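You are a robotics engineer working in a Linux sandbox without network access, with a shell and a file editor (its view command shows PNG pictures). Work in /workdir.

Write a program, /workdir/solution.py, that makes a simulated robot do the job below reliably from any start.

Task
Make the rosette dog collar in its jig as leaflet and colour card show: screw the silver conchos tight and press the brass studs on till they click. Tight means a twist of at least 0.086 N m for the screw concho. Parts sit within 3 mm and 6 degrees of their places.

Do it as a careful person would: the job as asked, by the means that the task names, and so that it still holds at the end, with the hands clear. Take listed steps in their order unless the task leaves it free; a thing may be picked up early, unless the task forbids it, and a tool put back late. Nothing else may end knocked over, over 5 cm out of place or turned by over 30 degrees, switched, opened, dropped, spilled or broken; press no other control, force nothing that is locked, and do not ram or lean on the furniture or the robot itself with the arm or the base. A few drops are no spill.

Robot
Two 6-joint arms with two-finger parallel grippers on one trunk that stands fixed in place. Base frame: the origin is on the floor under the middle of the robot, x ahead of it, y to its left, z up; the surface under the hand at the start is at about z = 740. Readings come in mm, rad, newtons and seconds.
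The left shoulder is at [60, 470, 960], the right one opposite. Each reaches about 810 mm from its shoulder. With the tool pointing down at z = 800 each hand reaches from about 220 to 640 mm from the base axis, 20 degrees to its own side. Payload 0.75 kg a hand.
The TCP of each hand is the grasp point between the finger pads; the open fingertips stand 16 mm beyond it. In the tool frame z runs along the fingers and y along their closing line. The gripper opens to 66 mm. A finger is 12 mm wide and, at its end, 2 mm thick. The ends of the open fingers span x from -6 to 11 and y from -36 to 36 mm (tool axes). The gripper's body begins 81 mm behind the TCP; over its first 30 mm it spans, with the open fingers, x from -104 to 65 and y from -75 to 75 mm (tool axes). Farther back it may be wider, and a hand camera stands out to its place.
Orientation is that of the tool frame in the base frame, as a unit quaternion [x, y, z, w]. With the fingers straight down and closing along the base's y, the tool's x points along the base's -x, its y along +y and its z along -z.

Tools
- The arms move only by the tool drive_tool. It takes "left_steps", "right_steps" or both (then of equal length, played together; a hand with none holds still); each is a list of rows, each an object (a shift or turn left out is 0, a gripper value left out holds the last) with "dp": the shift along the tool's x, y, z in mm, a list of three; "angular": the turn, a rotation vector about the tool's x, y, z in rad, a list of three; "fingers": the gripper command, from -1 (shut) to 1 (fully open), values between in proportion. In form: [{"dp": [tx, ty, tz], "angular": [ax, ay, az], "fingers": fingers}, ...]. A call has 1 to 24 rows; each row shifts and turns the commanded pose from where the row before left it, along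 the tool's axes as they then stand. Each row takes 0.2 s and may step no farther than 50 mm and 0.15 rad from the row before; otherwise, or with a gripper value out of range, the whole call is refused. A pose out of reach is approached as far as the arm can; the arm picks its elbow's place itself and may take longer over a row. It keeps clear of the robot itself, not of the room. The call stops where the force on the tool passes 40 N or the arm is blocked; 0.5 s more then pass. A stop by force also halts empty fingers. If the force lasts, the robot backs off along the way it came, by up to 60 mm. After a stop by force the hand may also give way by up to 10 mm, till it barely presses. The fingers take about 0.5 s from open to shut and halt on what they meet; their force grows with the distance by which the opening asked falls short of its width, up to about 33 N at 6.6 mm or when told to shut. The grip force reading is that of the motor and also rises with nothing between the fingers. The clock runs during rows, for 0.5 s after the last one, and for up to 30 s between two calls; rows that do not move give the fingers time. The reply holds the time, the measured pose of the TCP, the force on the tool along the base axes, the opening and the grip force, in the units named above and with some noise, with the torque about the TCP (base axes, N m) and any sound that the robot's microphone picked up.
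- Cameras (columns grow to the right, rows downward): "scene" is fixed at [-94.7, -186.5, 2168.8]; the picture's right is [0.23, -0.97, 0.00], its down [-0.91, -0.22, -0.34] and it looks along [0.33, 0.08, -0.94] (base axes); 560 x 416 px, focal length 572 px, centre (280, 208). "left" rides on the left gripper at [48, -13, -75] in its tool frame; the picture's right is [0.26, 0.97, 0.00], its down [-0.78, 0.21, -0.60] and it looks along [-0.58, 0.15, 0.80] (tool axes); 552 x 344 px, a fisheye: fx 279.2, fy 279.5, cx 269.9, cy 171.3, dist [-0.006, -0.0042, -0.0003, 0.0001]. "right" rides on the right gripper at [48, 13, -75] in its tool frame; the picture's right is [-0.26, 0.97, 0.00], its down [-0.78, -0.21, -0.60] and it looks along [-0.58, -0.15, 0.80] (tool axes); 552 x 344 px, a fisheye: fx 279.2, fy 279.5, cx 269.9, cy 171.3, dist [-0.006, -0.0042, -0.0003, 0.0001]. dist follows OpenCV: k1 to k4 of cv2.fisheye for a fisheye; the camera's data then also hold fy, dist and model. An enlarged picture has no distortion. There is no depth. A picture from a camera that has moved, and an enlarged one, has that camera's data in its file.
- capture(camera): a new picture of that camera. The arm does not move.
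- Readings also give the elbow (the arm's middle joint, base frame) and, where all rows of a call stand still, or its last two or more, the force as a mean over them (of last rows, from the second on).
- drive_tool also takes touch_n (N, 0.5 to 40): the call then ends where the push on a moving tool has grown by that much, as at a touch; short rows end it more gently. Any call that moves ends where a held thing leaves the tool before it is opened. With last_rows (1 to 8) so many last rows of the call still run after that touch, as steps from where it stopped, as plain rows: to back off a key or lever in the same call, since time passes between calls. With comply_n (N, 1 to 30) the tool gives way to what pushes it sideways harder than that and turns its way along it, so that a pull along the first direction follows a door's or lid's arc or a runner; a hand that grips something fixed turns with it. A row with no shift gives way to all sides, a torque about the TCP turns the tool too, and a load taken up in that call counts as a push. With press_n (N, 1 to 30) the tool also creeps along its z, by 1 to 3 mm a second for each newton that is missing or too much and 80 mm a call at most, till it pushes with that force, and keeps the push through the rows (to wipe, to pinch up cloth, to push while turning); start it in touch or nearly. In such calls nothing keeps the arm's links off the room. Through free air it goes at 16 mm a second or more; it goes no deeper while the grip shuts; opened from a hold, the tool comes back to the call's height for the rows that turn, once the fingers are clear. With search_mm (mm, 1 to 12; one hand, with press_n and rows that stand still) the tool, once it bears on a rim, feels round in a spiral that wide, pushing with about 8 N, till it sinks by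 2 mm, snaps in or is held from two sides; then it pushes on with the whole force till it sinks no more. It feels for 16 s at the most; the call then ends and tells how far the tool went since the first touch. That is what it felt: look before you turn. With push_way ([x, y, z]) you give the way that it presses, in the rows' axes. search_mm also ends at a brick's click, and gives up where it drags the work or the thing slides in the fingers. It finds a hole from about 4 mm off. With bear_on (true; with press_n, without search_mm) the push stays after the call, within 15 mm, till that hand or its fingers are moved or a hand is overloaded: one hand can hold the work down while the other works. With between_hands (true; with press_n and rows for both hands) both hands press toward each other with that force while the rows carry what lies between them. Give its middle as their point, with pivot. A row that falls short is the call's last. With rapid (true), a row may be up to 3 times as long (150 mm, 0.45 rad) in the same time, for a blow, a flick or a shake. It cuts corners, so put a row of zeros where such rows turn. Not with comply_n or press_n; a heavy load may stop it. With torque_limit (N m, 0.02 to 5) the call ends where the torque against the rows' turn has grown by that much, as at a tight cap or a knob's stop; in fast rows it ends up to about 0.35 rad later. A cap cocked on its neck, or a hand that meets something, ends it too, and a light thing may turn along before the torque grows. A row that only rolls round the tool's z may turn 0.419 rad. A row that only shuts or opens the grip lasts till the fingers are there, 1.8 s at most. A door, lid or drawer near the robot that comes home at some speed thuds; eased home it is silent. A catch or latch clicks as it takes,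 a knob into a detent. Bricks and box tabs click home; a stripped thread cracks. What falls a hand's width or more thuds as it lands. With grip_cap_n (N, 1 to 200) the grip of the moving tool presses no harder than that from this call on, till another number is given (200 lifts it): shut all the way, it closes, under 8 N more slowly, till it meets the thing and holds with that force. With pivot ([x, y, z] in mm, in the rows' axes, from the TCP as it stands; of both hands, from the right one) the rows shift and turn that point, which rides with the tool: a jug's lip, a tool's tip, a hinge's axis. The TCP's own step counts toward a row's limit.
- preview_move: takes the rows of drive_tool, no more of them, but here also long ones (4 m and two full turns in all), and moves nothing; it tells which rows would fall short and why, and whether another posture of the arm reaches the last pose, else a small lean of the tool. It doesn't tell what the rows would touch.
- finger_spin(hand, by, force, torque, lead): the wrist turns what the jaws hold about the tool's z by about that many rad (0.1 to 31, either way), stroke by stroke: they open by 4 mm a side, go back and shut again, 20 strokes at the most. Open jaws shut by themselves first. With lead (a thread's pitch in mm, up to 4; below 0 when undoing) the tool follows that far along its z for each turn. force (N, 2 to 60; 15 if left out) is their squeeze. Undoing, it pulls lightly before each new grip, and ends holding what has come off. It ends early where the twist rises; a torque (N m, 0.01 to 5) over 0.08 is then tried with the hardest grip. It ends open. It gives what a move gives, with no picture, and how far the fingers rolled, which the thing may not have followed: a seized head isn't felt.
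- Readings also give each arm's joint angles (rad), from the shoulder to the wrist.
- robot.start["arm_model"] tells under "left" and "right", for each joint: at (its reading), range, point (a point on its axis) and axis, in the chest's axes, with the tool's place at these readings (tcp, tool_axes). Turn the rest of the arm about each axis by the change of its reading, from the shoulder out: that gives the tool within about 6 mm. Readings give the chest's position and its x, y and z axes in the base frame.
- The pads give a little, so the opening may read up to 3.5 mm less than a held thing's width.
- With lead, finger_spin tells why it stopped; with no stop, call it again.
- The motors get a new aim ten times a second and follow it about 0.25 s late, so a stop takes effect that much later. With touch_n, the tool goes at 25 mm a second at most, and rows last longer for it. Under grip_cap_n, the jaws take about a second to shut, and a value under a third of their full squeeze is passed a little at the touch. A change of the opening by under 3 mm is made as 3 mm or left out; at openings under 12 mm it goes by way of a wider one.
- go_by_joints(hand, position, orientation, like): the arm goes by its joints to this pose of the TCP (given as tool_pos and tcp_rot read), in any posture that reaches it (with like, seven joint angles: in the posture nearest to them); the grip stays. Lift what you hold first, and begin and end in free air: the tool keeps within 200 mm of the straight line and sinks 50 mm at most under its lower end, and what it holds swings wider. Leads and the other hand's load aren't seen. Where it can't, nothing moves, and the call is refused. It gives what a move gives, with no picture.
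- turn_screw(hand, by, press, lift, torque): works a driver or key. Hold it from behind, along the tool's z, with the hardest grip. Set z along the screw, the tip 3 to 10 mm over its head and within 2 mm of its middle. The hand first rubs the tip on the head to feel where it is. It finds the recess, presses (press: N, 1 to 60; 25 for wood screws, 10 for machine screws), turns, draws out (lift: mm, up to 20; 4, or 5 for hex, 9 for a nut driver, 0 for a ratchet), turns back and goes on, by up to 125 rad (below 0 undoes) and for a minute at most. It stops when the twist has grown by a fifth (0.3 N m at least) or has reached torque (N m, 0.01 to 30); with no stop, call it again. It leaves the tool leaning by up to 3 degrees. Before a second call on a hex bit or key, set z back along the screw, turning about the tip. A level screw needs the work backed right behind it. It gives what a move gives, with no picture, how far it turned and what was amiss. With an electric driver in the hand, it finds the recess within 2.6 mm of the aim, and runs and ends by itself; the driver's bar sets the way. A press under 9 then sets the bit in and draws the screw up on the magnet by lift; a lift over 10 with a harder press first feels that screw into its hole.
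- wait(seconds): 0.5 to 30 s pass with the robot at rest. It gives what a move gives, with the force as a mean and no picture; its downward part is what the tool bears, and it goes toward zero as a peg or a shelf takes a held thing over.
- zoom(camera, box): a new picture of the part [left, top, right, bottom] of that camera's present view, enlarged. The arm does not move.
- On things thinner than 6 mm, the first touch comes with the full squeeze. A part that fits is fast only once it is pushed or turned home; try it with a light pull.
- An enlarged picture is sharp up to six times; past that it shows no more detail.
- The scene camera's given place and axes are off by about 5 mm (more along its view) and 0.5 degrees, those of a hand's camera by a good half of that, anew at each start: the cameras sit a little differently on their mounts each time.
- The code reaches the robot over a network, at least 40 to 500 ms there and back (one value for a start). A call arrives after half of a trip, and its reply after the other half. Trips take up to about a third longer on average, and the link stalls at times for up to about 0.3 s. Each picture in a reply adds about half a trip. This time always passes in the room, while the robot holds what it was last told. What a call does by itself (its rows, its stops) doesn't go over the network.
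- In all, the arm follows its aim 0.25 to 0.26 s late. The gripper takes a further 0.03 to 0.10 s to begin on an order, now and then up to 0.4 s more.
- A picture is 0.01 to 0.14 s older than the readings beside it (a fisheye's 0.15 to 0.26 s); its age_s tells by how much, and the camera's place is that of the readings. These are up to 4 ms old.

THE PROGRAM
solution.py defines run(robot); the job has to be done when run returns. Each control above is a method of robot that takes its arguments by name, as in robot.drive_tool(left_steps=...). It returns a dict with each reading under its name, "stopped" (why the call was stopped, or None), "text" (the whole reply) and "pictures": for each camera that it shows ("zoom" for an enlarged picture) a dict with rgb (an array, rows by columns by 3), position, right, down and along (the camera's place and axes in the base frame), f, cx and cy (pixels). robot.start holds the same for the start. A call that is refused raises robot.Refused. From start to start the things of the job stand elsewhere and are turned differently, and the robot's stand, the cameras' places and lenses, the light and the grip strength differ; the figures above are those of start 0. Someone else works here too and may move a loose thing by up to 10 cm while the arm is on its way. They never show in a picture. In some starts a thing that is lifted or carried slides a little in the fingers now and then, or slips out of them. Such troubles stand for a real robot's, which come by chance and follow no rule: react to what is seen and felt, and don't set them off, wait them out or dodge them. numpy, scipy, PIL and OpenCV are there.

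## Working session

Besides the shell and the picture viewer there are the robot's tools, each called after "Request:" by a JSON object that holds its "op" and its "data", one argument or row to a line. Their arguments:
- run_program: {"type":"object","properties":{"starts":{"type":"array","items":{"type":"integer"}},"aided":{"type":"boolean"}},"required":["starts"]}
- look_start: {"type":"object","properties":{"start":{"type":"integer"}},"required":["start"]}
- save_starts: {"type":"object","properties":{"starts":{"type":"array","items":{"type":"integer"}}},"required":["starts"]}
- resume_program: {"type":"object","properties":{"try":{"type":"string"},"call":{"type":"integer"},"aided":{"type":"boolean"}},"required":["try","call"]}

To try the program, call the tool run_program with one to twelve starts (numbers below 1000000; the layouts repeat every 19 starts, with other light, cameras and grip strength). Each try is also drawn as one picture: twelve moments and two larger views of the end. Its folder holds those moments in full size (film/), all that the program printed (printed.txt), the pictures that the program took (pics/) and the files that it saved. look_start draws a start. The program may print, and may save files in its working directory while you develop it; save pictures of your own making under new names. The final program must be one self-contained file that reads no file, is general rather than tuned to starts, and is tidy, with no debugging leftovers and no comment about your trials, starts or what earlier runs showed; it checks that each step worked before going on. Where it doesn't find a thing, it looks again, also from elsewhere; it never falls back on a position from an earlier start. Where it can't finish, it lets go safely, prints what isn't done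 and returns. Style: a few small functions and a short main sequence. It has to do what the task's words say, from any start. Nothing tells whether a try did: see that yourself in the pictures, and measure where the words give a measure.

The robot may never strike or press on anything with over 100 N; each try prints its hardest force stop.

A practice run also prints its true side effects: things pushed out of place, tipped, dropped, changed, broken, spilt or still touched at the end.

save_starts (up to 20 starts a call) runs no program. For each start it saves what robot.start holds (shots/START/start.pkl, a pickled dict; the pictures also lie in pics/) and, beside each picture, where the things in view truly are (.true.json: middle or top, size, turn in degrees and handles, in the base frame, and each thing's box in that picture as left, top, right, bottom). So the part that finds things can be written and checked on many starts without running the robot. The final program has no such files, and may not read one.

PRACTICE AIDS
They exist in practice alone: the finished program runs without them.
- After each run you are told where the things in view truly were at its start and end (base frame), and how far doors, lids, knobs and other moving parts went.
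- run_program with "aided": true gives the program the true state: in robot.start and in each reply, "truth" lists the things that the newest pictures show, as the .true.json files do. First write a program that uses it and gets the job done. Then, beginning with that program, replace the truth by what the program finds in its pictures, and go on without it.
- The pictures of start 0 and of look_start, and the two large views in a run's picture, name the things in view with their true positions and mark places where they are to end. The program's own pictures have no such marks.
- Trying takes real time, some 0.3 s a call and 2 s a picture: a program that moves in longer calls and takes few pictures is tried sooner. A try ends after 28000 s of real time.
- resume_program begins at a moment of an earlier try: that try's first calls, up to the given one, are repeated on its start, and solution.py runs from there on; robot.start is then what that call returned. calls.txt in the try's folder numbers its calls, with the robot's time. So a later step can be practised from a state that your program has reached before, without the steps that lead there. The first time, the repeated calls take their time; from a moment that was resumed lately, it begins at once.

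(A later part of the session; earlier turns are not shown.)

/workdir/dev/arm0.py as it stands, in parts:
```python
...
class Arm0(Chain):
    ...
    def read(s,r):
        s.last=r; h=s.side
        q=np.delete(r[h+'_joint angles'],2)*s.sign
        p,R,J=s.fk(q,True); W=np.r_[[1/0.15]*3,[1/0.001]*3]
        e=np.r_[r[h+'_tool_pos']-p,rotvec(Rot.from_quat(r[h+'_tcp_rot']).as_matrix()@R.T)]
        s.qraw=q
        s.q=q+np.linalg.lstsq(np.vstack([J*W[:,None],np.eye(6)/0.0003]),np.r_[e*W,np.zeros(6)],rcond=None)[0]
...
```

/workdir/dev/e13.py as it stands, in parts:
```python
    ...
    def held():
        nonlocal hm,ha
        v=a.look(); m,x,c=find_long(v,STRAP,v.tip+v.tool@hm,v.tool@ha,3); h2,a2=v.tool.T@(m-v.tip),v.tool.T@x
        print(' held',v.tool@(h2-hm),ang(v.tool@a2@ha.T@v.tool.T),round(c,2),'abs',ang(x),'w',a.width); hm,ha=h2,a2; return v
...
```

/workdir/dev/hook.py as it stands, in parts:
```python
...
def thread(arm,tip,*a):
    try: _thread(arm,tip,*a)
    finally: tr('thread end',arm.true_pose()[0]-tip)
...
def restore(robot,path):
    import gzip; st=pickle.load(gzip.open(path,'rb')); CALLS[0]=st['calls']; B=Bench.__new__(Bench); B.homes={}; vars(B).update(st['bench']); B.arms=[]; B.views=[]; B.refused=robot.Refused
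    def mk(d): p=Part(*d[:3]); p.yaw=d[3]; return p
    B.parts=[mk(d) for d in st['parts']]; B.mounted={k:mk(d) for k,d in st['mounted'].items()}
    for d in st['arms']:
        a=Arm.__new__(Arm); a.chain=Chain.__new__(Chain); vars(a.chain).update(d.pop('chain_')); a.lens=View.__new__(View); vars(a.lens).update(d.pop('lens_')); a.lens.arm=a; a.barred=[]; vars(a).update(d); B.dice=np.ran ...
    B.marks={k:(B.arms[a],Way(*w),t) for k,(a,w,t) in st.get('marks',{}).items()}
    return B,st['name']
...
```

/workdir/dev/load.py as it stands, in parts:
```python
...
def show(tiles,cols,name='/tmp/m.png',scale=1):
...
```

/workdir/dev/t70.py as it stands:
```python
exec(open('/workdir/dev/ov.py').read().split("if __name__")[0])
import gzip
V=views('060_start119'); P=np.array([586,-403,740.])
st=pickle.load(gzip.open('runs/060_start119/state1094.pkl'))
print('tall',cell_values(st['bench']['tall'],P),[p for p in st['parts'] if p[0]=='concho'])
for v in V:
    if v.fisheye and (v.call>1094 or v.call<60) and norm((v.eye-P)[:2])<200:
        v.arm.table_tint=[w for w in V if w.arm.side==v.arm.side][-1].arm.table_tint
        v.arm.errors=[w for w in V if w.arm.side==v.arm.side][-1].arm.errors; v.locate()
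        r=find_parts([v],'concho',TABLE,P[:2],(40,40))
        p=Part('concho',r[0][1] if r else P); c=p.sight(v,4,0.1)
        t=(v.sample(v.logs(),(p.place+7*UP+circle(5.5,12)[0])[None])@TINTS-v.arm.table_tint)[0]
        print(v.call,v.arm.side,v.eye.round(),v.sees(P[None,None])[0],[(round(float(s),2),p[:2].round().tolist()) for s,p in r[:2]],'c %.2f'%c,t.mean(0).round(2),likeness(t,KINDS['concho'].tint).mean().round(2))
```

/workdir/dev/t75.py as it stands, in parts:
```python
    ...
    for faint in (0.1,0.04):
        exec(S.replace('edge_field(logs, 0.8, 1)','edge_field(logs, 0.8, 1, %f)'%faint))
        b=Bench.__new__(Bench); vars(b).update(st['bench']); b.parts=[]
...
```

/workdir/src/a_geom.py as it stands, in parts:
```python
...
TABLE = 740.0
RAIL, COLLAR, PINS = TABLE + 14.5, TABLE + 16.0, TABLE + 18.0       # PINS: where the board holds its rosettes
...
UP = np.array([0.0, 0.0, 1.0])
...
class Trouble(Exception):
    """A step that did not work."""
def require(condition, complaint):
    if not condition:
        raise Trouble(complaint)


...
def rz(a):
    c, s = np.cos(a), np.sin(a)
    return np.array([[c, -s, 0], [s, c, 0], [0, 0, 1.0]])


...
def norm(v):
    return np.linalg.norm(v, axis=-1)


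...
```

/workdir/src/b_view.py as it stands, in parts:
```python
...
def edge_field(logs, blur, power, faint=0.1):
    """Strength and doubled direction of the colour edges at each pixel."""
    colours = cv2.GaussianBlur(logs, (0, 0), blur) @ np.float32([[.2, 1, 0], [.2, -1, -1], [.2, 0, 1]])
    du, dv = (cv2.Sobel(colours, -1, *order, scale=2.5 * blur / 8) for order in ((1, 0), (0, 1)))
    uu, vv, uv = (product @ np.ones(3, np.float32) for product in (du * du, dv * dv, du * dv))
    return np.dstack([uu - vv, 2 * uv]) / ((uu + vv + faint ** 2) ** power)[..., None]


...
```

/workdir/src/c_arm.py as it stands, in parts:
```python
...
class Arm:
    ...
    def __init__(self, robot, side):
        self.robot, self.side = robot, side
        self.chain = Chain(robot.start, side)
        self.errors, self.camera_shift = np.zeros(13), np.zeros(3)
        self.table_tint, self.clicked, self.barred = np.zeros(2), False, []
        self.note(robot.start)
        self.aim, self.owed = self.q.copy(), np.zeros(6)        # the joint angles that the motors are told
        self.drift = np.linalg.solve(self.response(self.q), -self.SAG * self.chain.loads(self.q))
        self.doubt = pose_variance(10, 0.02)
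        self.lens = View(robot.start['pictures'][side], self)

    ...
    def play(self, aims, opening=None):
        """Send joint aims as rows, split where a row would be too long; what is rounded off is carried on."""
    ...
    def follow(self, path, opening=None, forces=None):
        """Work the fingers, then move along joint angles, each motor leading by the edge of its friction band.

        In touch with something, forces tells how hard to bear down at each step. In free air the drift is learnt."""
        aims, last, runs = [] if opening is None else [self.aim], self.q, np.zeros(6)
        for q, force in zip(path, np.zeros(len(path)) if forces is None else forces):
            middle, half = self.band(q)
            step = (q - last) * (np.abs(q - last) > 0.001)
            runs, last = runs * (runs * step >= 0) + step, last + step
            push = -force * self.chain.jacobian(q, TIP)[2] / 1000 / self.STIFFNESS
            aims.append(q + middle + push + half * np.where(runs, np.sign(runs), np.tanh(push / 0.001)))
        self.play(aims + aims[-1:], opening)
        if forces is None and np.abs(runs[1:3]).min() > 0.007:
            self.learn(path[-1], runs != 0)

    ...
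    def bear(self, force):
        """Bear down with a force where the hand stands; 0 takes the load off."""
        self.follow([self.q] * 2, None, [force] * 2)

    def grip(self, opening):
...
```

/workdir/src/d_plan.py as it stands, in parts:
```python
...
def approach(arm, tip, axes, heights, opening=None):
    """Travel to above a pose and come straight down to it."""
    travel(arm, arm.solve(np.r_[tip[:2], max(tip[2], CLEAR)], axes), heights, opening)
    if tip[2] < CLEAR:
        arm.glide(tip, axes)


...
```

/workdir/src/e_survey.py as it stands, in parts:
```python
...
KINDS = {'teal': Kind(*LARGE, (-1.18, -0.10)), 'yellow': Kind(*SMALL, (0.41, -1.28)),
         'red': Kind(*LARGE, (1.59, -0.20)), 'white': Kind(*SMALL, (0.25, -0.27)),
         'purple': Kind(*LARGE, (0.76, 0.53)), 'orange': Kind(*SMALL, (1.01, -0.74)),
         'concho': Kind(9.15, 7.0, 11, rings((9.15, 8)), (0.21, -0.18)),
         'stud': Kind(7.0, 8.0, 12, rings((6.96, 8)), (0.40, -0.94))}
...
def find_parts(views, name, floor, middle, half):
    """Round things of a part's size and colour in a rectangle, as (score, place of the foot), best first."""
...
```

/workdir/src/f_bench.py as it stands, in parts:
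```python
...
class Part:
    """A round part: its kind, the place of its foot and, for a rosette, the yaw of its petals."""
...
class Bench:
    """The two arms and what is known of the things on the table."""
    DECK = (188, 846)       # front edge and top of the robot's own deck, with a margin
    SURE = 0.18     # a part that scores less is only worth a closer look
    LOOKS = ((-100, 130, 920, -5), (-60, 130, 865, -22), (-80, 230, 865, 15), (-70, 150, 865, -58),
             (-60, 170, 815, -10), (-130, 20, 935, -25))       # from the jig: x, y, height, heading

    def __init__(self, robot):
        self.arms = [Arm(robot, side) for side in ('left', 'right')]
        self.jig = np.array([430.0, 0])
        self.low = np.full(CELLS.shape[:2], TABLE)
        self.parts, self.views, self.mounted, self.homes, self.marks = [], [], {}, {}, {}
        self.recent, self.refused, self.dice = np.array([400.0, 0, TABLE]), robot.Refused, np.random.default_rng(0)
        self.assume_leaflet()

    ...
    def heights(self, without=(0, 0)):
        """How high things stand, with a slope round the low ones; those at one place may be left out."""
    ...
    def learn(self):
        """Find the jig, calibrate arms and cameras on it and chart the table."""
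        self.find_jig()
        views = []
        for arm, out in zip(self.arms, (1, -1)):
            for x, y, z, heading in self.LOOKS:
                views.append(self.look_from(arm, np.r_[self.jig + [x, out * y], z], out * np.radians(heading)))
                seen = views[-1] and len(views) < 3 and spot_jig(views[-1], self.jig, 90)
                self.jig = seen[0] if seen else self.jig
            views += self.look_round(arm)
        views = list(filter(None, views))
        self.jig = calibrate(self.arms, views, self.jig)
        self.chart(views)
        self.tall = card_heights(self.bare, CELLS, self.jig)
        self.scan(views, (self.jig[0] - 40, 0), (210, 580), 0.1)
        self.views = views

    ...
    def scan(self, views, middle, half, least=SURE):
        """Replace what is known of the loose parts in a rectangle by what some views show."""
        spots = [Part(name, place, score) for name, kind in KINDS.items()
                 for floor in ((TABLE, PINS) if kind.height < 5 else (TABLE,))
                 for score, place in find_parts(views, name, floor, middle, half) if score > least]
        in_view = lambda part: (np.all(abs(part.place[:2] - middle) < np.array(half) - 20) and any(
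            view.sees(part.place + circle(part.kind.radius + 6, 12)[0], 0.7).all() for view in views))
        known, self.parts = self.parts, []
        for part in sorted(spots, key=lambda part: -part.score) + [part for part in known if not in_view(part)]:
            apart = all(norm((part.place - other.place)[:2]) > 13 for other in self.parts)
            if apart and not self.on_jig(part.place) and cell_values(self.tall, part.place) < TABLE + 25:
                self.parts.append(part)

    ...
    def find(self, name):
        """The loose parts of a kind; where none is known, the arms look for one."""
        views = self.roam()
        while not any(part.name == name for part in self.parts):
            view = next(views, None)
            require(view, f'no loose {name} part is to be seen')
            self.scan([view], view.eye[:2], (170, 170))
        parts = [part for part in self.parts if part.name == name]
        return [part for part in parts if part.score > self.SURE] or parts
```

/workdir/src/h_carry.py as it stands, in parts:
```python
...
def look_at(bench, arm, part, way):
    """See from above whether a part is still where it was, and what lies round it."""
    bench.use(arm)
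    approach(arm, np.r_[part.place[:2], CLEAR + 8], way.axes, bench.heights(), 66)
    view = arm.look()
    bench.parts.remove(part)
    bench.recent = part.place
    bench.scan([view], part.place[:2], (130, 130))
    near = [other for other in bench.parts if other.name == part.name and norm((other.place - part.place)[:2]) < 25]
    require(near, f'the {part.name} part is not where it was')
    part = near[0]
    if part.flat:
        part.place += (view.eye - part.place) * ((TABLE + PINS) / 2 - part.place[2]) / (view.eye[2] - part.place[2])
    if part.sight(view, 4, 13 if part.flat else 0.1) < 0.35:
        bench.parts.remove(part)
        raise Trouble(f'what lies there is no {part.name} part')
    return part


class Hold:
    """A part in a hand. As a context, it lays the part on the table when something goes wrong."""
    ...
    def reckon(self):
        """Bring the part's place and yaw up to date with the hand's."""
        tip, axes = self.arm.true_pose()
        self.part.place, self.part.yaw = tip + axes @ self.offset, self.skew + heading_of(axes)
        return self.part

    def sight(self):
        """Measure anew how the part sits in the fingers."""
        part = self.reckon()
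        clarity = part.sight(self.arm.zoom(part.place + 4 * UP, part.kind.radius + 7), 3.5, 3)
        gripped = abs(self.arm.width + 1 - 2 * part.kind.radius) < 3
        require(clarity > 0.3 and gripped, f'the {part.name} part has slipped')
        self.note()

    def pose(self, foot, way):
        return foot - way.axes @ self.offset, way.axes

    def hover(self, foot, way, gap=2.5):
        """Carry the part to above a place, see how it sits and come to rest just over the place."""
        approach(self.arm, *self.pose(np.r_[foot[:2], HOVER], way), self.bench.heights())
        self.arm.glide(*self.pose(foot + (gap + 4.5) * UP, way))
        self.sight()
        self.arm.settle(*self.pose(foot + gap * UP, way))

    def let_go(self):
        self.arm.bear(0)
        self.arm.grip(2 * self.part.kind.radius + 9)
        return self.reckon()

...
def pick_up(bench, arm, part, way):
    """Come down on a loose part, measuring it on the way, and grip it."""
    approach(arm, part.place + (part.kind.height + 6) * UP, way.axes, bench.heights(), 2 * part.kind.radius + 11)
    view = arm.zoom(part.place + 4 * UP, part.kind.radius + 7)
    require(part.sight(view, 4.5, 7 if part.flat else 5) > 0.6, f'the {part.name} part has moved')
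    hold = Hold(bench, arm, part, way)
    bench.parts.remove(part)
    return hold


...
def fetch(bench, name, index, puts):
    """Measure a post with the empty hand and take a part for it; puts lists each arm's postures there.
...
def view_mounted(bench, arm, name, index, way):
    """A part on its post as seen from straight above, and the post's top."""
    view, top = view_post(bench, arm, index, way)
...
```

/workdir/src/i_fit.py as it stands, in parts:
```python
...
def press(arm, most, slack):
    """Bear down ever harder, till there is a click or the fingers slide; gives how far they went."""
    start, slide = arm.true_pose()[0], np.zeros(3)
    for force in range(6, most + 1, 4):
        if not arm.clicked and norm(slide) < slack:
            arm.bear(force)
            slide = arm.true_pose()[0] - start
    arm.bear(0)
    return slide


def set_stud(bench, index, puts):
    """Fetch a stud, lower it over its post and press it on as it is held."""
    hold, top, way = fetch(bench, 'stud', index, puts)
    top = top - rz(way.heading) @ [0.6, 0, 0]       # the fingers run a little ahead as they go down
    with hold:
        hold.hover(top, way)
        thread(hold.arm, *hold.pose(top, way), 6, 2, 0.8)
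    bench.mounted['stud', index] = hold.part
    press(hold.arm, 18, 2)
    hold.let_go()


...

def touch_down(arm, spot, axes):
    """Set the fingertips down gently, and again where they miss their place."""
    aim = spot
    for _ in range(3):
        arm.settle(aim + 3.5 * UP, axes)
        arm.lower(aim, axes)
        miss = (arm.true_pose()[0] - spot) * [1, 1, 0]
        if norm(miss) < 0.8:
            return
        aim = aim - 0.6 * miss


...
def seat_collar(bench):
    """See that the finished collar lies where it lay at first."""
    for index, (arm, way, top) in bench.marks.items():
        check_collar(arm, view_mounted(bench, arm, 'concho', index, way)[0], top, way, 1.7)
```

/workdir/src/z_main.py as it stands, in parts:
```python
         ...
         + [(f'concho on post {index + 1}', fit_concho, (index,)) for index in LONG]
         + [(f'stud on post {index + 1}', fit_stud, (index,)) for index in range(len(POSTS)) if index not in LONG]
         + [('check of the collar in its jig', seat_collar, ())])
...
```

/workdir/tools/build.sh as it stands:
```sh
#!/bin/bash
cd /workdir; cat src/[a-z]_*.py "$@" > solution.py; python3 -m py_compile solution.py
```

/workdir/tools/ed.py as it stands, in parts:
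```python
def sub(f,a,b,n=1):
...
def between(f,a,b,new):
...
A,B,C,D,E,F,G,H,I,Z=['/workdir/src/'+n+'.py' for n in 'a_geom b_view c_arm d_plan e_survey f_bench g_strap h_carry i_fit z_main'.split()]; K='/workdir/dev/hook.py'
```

```bash
cd /workdir; cat > /tmp/p.py <<'E'
exec(open('/workdir/tools/ed.py').read())
sub(C,"self.table_tint, self.clicked, self.barred = np.zeros(2), False, []","self.table_tint, self.clicked, self.barred, self.load = np.zeros(2), False, [], 0")
sub(C,"""        self.play(aims + aims[-1:], opening)
        if forces is None""","""        self.load = force
        self.play(aims + aims[-1:], opening)
        if forces is None""")
sub(C,'''        """Bear down with a force where the hand stands; 0 takes the load off."""
        self.follow([self.q] * 2, None, [force] * 2)
''','''        """Bear down with a force where the hand stands."""
        self.follow([self.q] * 2, None, [force] * 2)

    def relieve(self):
        """Take the load off, but for a trace that keeps the hand from rising."""
        if self.load > 0.3:
            self.bear(0.3)
''')
sub(F,"arm.bear(0)","arm.relieve()")
sub(H,"self.arm.bear(0)","self.arm.relieve()")
sub(I,"    arm.bear(0)\n","    arm.relieve()\n")
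between(I,"def set_stud(","def touch_down(",'''def take_back(hold, index, complaint):
    """Lay a stud that is not well on its post back on the table."""
    del hold.bench.mounted['stud', index]
    with hold:
        raise Trouble(complaint)


def set_stud(bench, index, puts):
    """Fetch a stud, lower it over its post and press it on as it is held."""
    hold, top, way = fetch(bench, 'stud', index, puts)
    top = top - rz(way.heading) @ [0.6, 0, 0]       # the fingers run a little ahead as they go down
    with hold:
        hold.hover(top, way)
        thread(hold.arm, *hold.pose(top, way), 6, 2, 0.8)
    bench.mounted['stud', index], height = hold.part, hold.reckon().place[2]
    press(hold.arm, 18, 2)
    if not hold.arm.clicked and hold.reckon().place[2] > height + 1.2:
        take_back(hold, index, f'the stud came up from post {index + 1}')
    hold.let_go()


def upright_stud(bench, arm, index, way):
    """The stud on a post, if it looks round from above."""
    stud, top = view_mounted(bench, arm, 'stud', index, way)
    if stud.score < 0.78:
        stud.place[2] = top[2] - 2
        approach(arm, stud.place + 18 * UP, way.axes, bench.heights(), 27)
        take_back(Hold(bench, arm, stud, way), index, f'the stud sat crooked on post {index + 1}')
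    return stud


''')
E
python3 /tmp/p.py; grep -n "def touch_down" src/i_fit.py; cat tools/ed.py; cat /tmp/a.txt /tmp/b.txt
```

```text
194:def touch_down(arm, spot, axes):
def sub(f,a,b,n=1):
    s=open(f).read(); assert s.count(a)>=1,(f,a); assert n==0 or s.count(a)==n,(f,a,s.count(a)); open(f,'w').write(s.replace(a,b))
def between(f,a,b,new):
    s=open(f).read(); i=s.index(a); j=s.index(b,i) if b else len(s); open(f,'w').write(s[:i]+new+s[j:])
A,B,C,D,E,F,G,H,I,Z=['/workdir/src/'+n+'.py' for n in 'a_geom b_view c_arm d_plan e_survey f_bench g_strap h_carry i_fit z_main'.split()]; K='/workdir/dev/hook.py'
100 || st0.42 or0.41 n15 F n0 || st0.48 st0.48 n15 F wh0.11 st0.11 st0.11 wh0.10 n5
101 || or0.53 ye0.42 n15 F n0 || st0.59 ye0.45 n15 F wh0.17 wh0.13 co0.12 wh0.11 n7
102 || wh0.56 st0.49 n15 F co0.12 n1 || or0.63 st0.52 n15 F co0.13 n1
103 || co0.46 st0.30 n15 F wh0.11 n1 || st0.59 st0.36 n15 F wh0.16 co0.13 wh0.11 wh0.10 n4
104 || st0.35 co0.17 n15 F n0 || st0.41 co0.36 n15 F wh0.13 wh0.11 st0.10 n3
105 || or0.50 wh0.45 n15 F n0 || wh0.66 or0.58 n15 F wh0.12 st0.11 n2
106 || st0.42 st0.36 n15 F n0 || st0.47 st0.42 n15 F co0.17 wh0.14 st0.10 st0.10 n4
107 || co0.45 st0.28 n15 F ye0.22 ye0.10 n2 || st0.53 st0.31 n15 F ye0.25 ye0.14 wh0.13 wh0.12 n9
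108 || co0.33 co0.11 n15 F ye0.16 st0.15 ye0.13 wh0.10 n4 || st0.41 co0.26 n15 F st0.21 ye0.19 ye0.15 wh0.14 n5
109 || co0.48 co0.45 n15 F n0 || st0.56 st0.55 n15 F wh0.12 st0.12 st0.10 n3
110 || wh0.58 st0.56 n15 F n0 || st0.71 st0.59 n15 F wh0.13 st0.11 wh0.11 wh0.11 n4
111 || co0.53 co0.52 n15 F n0 || co0.69 or0.65 n15 F wh0.14 wh0.13 wh0.12 st0.11 n8
112 || wh0.49 co0.46 n15 F wh0.11 n1 || st0.66 st0.63 n15 F wh0.17 wh0.17 wh0.13 wh0.13 n8
113 || or0.56 wh0.56 n15 F n0 || wh0.73 or0.64 n15 F co0.11 wh0.11 st0.10 n3
114 || co0.27 co0.26 n15 F n0 || st0.38 st0.34 n15 F wh0.13 wh0.12 st0.12 wh0.11 n7
115 || co0.60 or0.57 n15 F n0 || st0.66 st0.66 n15 F co0.13 wh0.11 st0.11 co0.10 n4
116 || co0.50 co0.50 n15 F n0 || st0.62 st0.55 n15 F st0.11 wh0.10 n2
117 || st0.49 st0.47 n15 F n0 || st0.53 st0.51 n15 F wh0.12 st0.10 st0.10 n3
118 || st0.54 or0.52 n14 F st0.13 st0.11 n2 || or0.62 st0.58 n14 F st0.16 st0.15 wh0.14 wh0.11 n5
119 || co0.28 co0.10 n15 F wh0.10 n1 || st0.46 co0.29 n15 F wh0.14 st0.11 wh0.11 n3
120 || or0.45 ye0.29 n15 F n0 || or0.52 ye0.36 n15 F wh0.18 co0.13 wh0.12 wh0.11 n7
121 || or0.48 st0.44 n15 F n0 || or0.55 st0.48 n15 F co0.12 wh0.11 co0.10 n3
122 || co0.49 st0.34 n15 F n0 || st0.67 st0.39 n15 F wh0.12 wh0.11 st0.11 n3
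123 || st0.24 co0.14 n15 F n0 || st0.31 co0.28 n15 F st0.12 st0.10 st0.10 wh0.10 n5
```

```bash
cd /workdir; cat > /tmp/p.py <<'E'
exec(open('/workdir/tools/ed.py').read())
sub(E,"edge_field(logs, 0.8, 1)","edge_field(logs, 0.8, 1, 0.04)")
sub(F,"SURE = 0.18 ","SURE = 0.22 ")
sub(F,"(210, 580), 0.1)","(210, 580), 0.15)")
sub(F,"self.parts, self.views, self.mounted, self.homes, self.marks = [], [], {}, {}, {}","self.parts, self.views, self.duds, self.mounted, self.homes, self.marks = [], [], [], {}, {}, {}")
sub(F,'''        """Replace what is known of the loose parts in a rectangle by what some views show."""
        spots = [Part(name, place, score) for name, kind in KINDS.items()
                 for floor in ((TABLE, PINS) if kind.height < 5 else (TABLE,))
                 for score, place in find_parts(views, name, floor, middle, half) if score > least]
''','''        """Replace what is known of the loose parts in a rectangle by what some views show.

        What shows at a place counts half for each time that a close look found no part there."""
        trust = lambda place: 0.5 ** sum(norm((place - dud)[:2]) < 12 for dud in self.duds)
        spots = [Part(name, place, score) for name, kind in KINDS.items()
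                 for floor in ((TABLE, PINS) if kind.height < 5 else (TABLE,))
                 for score, place in find_parts(views, name, floor, middle, half) if score * trust(place) > least]
''')
sub(F,'''            require(view, f'no loose {name} part is to be seen')
''','''            if not view:
                self.duds = []
                raise Trouble(f'no loose {name} part is to be seen')
''')
sub(H,'''    if part.sight(view, 4, 13 if part.flat else 0.1) < 0.35:
        bench.parts.remove(part)
''','''    if part.sight(view, 4, 13 if part.flat else 0.1) < 0.28:
        bench.parts.remove(part)
        bench.duds.append(part.place)
''')
sub(H,'''    require(part.sight(view, 4.5, 7 if part.flat else 5) > 0.6, f'the {part.name} part has moved')
''','''    if part.sight(view, 4.5, 7 if part.flat else 5) < 0.6:
        bench.duds.append(part.place)
        raise Trouble(f'the {part.name} part does not show between the fingers')
''')
sub(Z,"tries=8","tries=10")
sub(K,"B.homes={};","B.homes={}; B.duds=[];")
sub(K,"a.barred=[];","a.barred=[]; a.load=0;")
E
python3 /tmp/p.py; cat dev/load.py; python3 dev/t70.py | cut -c1-100; grep -h "sight .* zoom" runs/05[37]_*/trace.txt runs/060_*/trace.txt | awk '{split($0,a,"[][]"); n=split(a[2],p," "); if ((($3=="stud"||$3=="concho") && p[3]<748)) print $3,$NF}' | sort -k2 | awk '{c[$1]++; if (c[$1]<=14) s[$1]=s[$1]" "$2} END{for(k in s) print k,c[k],s[k]}'
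```

```text
import sys,pickle,glob,numpy as np
np.set_printoptions(linewidth=200,suppress=True,precision=2)
for f in sorted(glob.glob('/workdir/src/[a-y]_*.py')): exec(compile(open(f).read(),f,'exec'))
from PIL import Image
def show(tiles,cols,name='/tmp/m.png',scale=1):
    h=max(t.shape[0] for t in tiles); w=max(t.shape[1] for t in tiles); rows=-(-len(tiles)//cols)
    M=np.zeros((h*rows,w*cols,3),np.uint8)
    for i,t in enumerate(tiles):
        if t.ndim==2: t=np.dstack([t]*3)
        M[i//cols*h:i//cols*h+t.shape[0],i%cols*w:i%cols*w+t.shape[1]]=np.clip(t,0,255)
    if scale!=1: M=cv2.resize(M,None,fx=scale,fy=scale,interpolation=cv2.INTER_AREA)
    Image.fromarray(M).save(name)
tall 740.0 [('concho', array([ 581.32, -402.5 ,  740.  ]), np.float64(0.10584718076079118), None)]
38 right [ 492. -288.  967.] [ True] [(0.17, [581.0, -403.0])] c 0.28 [ 0.17 -0.14] 1.0
42 right [ 516. -212.  962.] [False] [] c 0.00 [ 0.21 -0.16] 0.97
46 right [ 515. -230.  915.] [ True] [(0.2, [581.0, -399.0])] c 0.35 [ 0.18 -0.14] 1.0
52 right [ 403. -444. 1036.] [ True] [(0.24, [580.0, -404.0])] c 0.30 [ 0.18 -0.16] 1.0
54 right [ 533. -402. 1037.] [ True] [(0.35, [581.0, -403.0])] c 0.39 [ 0.19 -0.16] 1.0
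1097 right [ 567. -406.  909.] [ True] [(0.33, [581.0, -403.0])] c 0.33 [ 0.18 -0.15] 1.0
1099 right [ 574. -350.  919.] [False] [] c 0.00 [ 0.18 -0.12] 0.84
1101 right [ 572. -486.  920.] [ True] [(0.25, [578.0, -407.0])] c 0.43 [ 0.19 -0.16] 0.99
1103 right [ 432. -347.  921.] [False] [] c 0.00 [ 0.17 -0.13] 0.99
1105 right [ 431. -488.  920.] [ True] [(0.19, [580.0, -404.0])] c 0.30 [ 0.18 -0.14] 1.0
1108 right [ 571. -207.  921.] [ True] [(0.19, [580.0, -398.0])] c 0.33 [ 0.18 -0.15] 1.0
1134 right [ 527. -411.  959.] [ True] [(0.31, [581.0, -403.0])] c 0.32 [ 0.18 -0.15] 1.0
1136 right [ 527. -271.  960.] [ True] [(0.28, [581.0, -400.0])] c 0.36 [ 0.18 -0.15] 1.0
1138 right [ 387. -412.  960.] [ True] [] c 0.09 [ 0.17 -0.13] 1.0
1168 right [ 568. -423.  944.] [ True] [(0.44, [581.0, -403.0])] c 0.45 [ 0.19 -0.16] 1.0
1170 right [ 565. -407.  908.] [ True] [(0.34, [581.0, -403.0])] c 0.33 [ 0.18 -0.15] 0.99
1174 right [ 600. -419.  919.] [ True] [(0.48, [582.0, -402.0])] c 0.44 [ 0.18 -0.15] 1.0
1179 right [ 567. -407.  909.] [ True] [(0.33, [581.0, -403.0])] c 0.33 [ 0.18 -0.15] 0.99
1181 right [ 589. -385.  951.] [ True] [(0.45, [582.0, -403.0])] c 0.50 [ 0.19 -0.16] 0.99
1183 right [ 566. -406.  909.] [ True] [(0.35, [581.0, -403.0])] c 0.34 [ 0.18 -0.15] 0.99
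1185 right [ 538. -404.  943.] [ True] [(0.3, [580.0, -403.0])] c 0.30 [ 0.18 -0.16] 0.99
1187 right [ 539. -264.  944.] [ True] [(0.25, [581.0, -402.0])] c 0.34 [ 0.18 -0.14] 1.0
1189 right [ 399. -405.  943.] [False] [] c 0.01 [ 0.15 -0.13] 0.9
1219 right [ 546. -465.  919.] [ True] [(0.06, [575.0, -410.0])] c 0.28 [ 0.18 -0.15] 1.0
1221 right [ 548. -325.  921.] [ True] [(0.4, [581.0, -402.0])] c 0.43 [ 0.19 -0.16] 1.0
1223 right [ 564. -406.  909.] [ True] [(0.35, [581.0, -404.0])] c 0.33 [ 0.18 -0.15] 1.0
concho 124  0.11 0.14 0.15 0.81 0.83 0.83 0.84 0.85 0.85 0.86 0.86 0.87 0.87 0.87
stud 227  0.05 0.07 0.11 0.32 0.33 0.34 0.34 0.34 0.35 0.35 0.87 0.90 0.90 0.92
```

```bash
cd /workdir; cat > /tmp/p.py <<'E'
exec(open('/workdir/tools/ed.py').read())
sub(H,"< 0.28:","< 0.25:")
sub(Z,"""         + [(f'stud on post""","""         + [('check of the collar under the conchos', seat_collar, ())]
         + [(f'stud on post""")
sub(I,'"""See that the finished collar lies where it lay at first."""','"""See by the outer conchos that the collar lies where it lay at first."""')
E
python3 /tmp/p.py; tools/build.sh dev/hook.py; python3 tools/lint.py | grep -v "unused local"; rm -rf bak/src_061; cp -r src bak/src_061
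```

```text
unused globals {'fit_concho', 'fit_rosette', 'fit_stud'}
lines 1672 long 0
```

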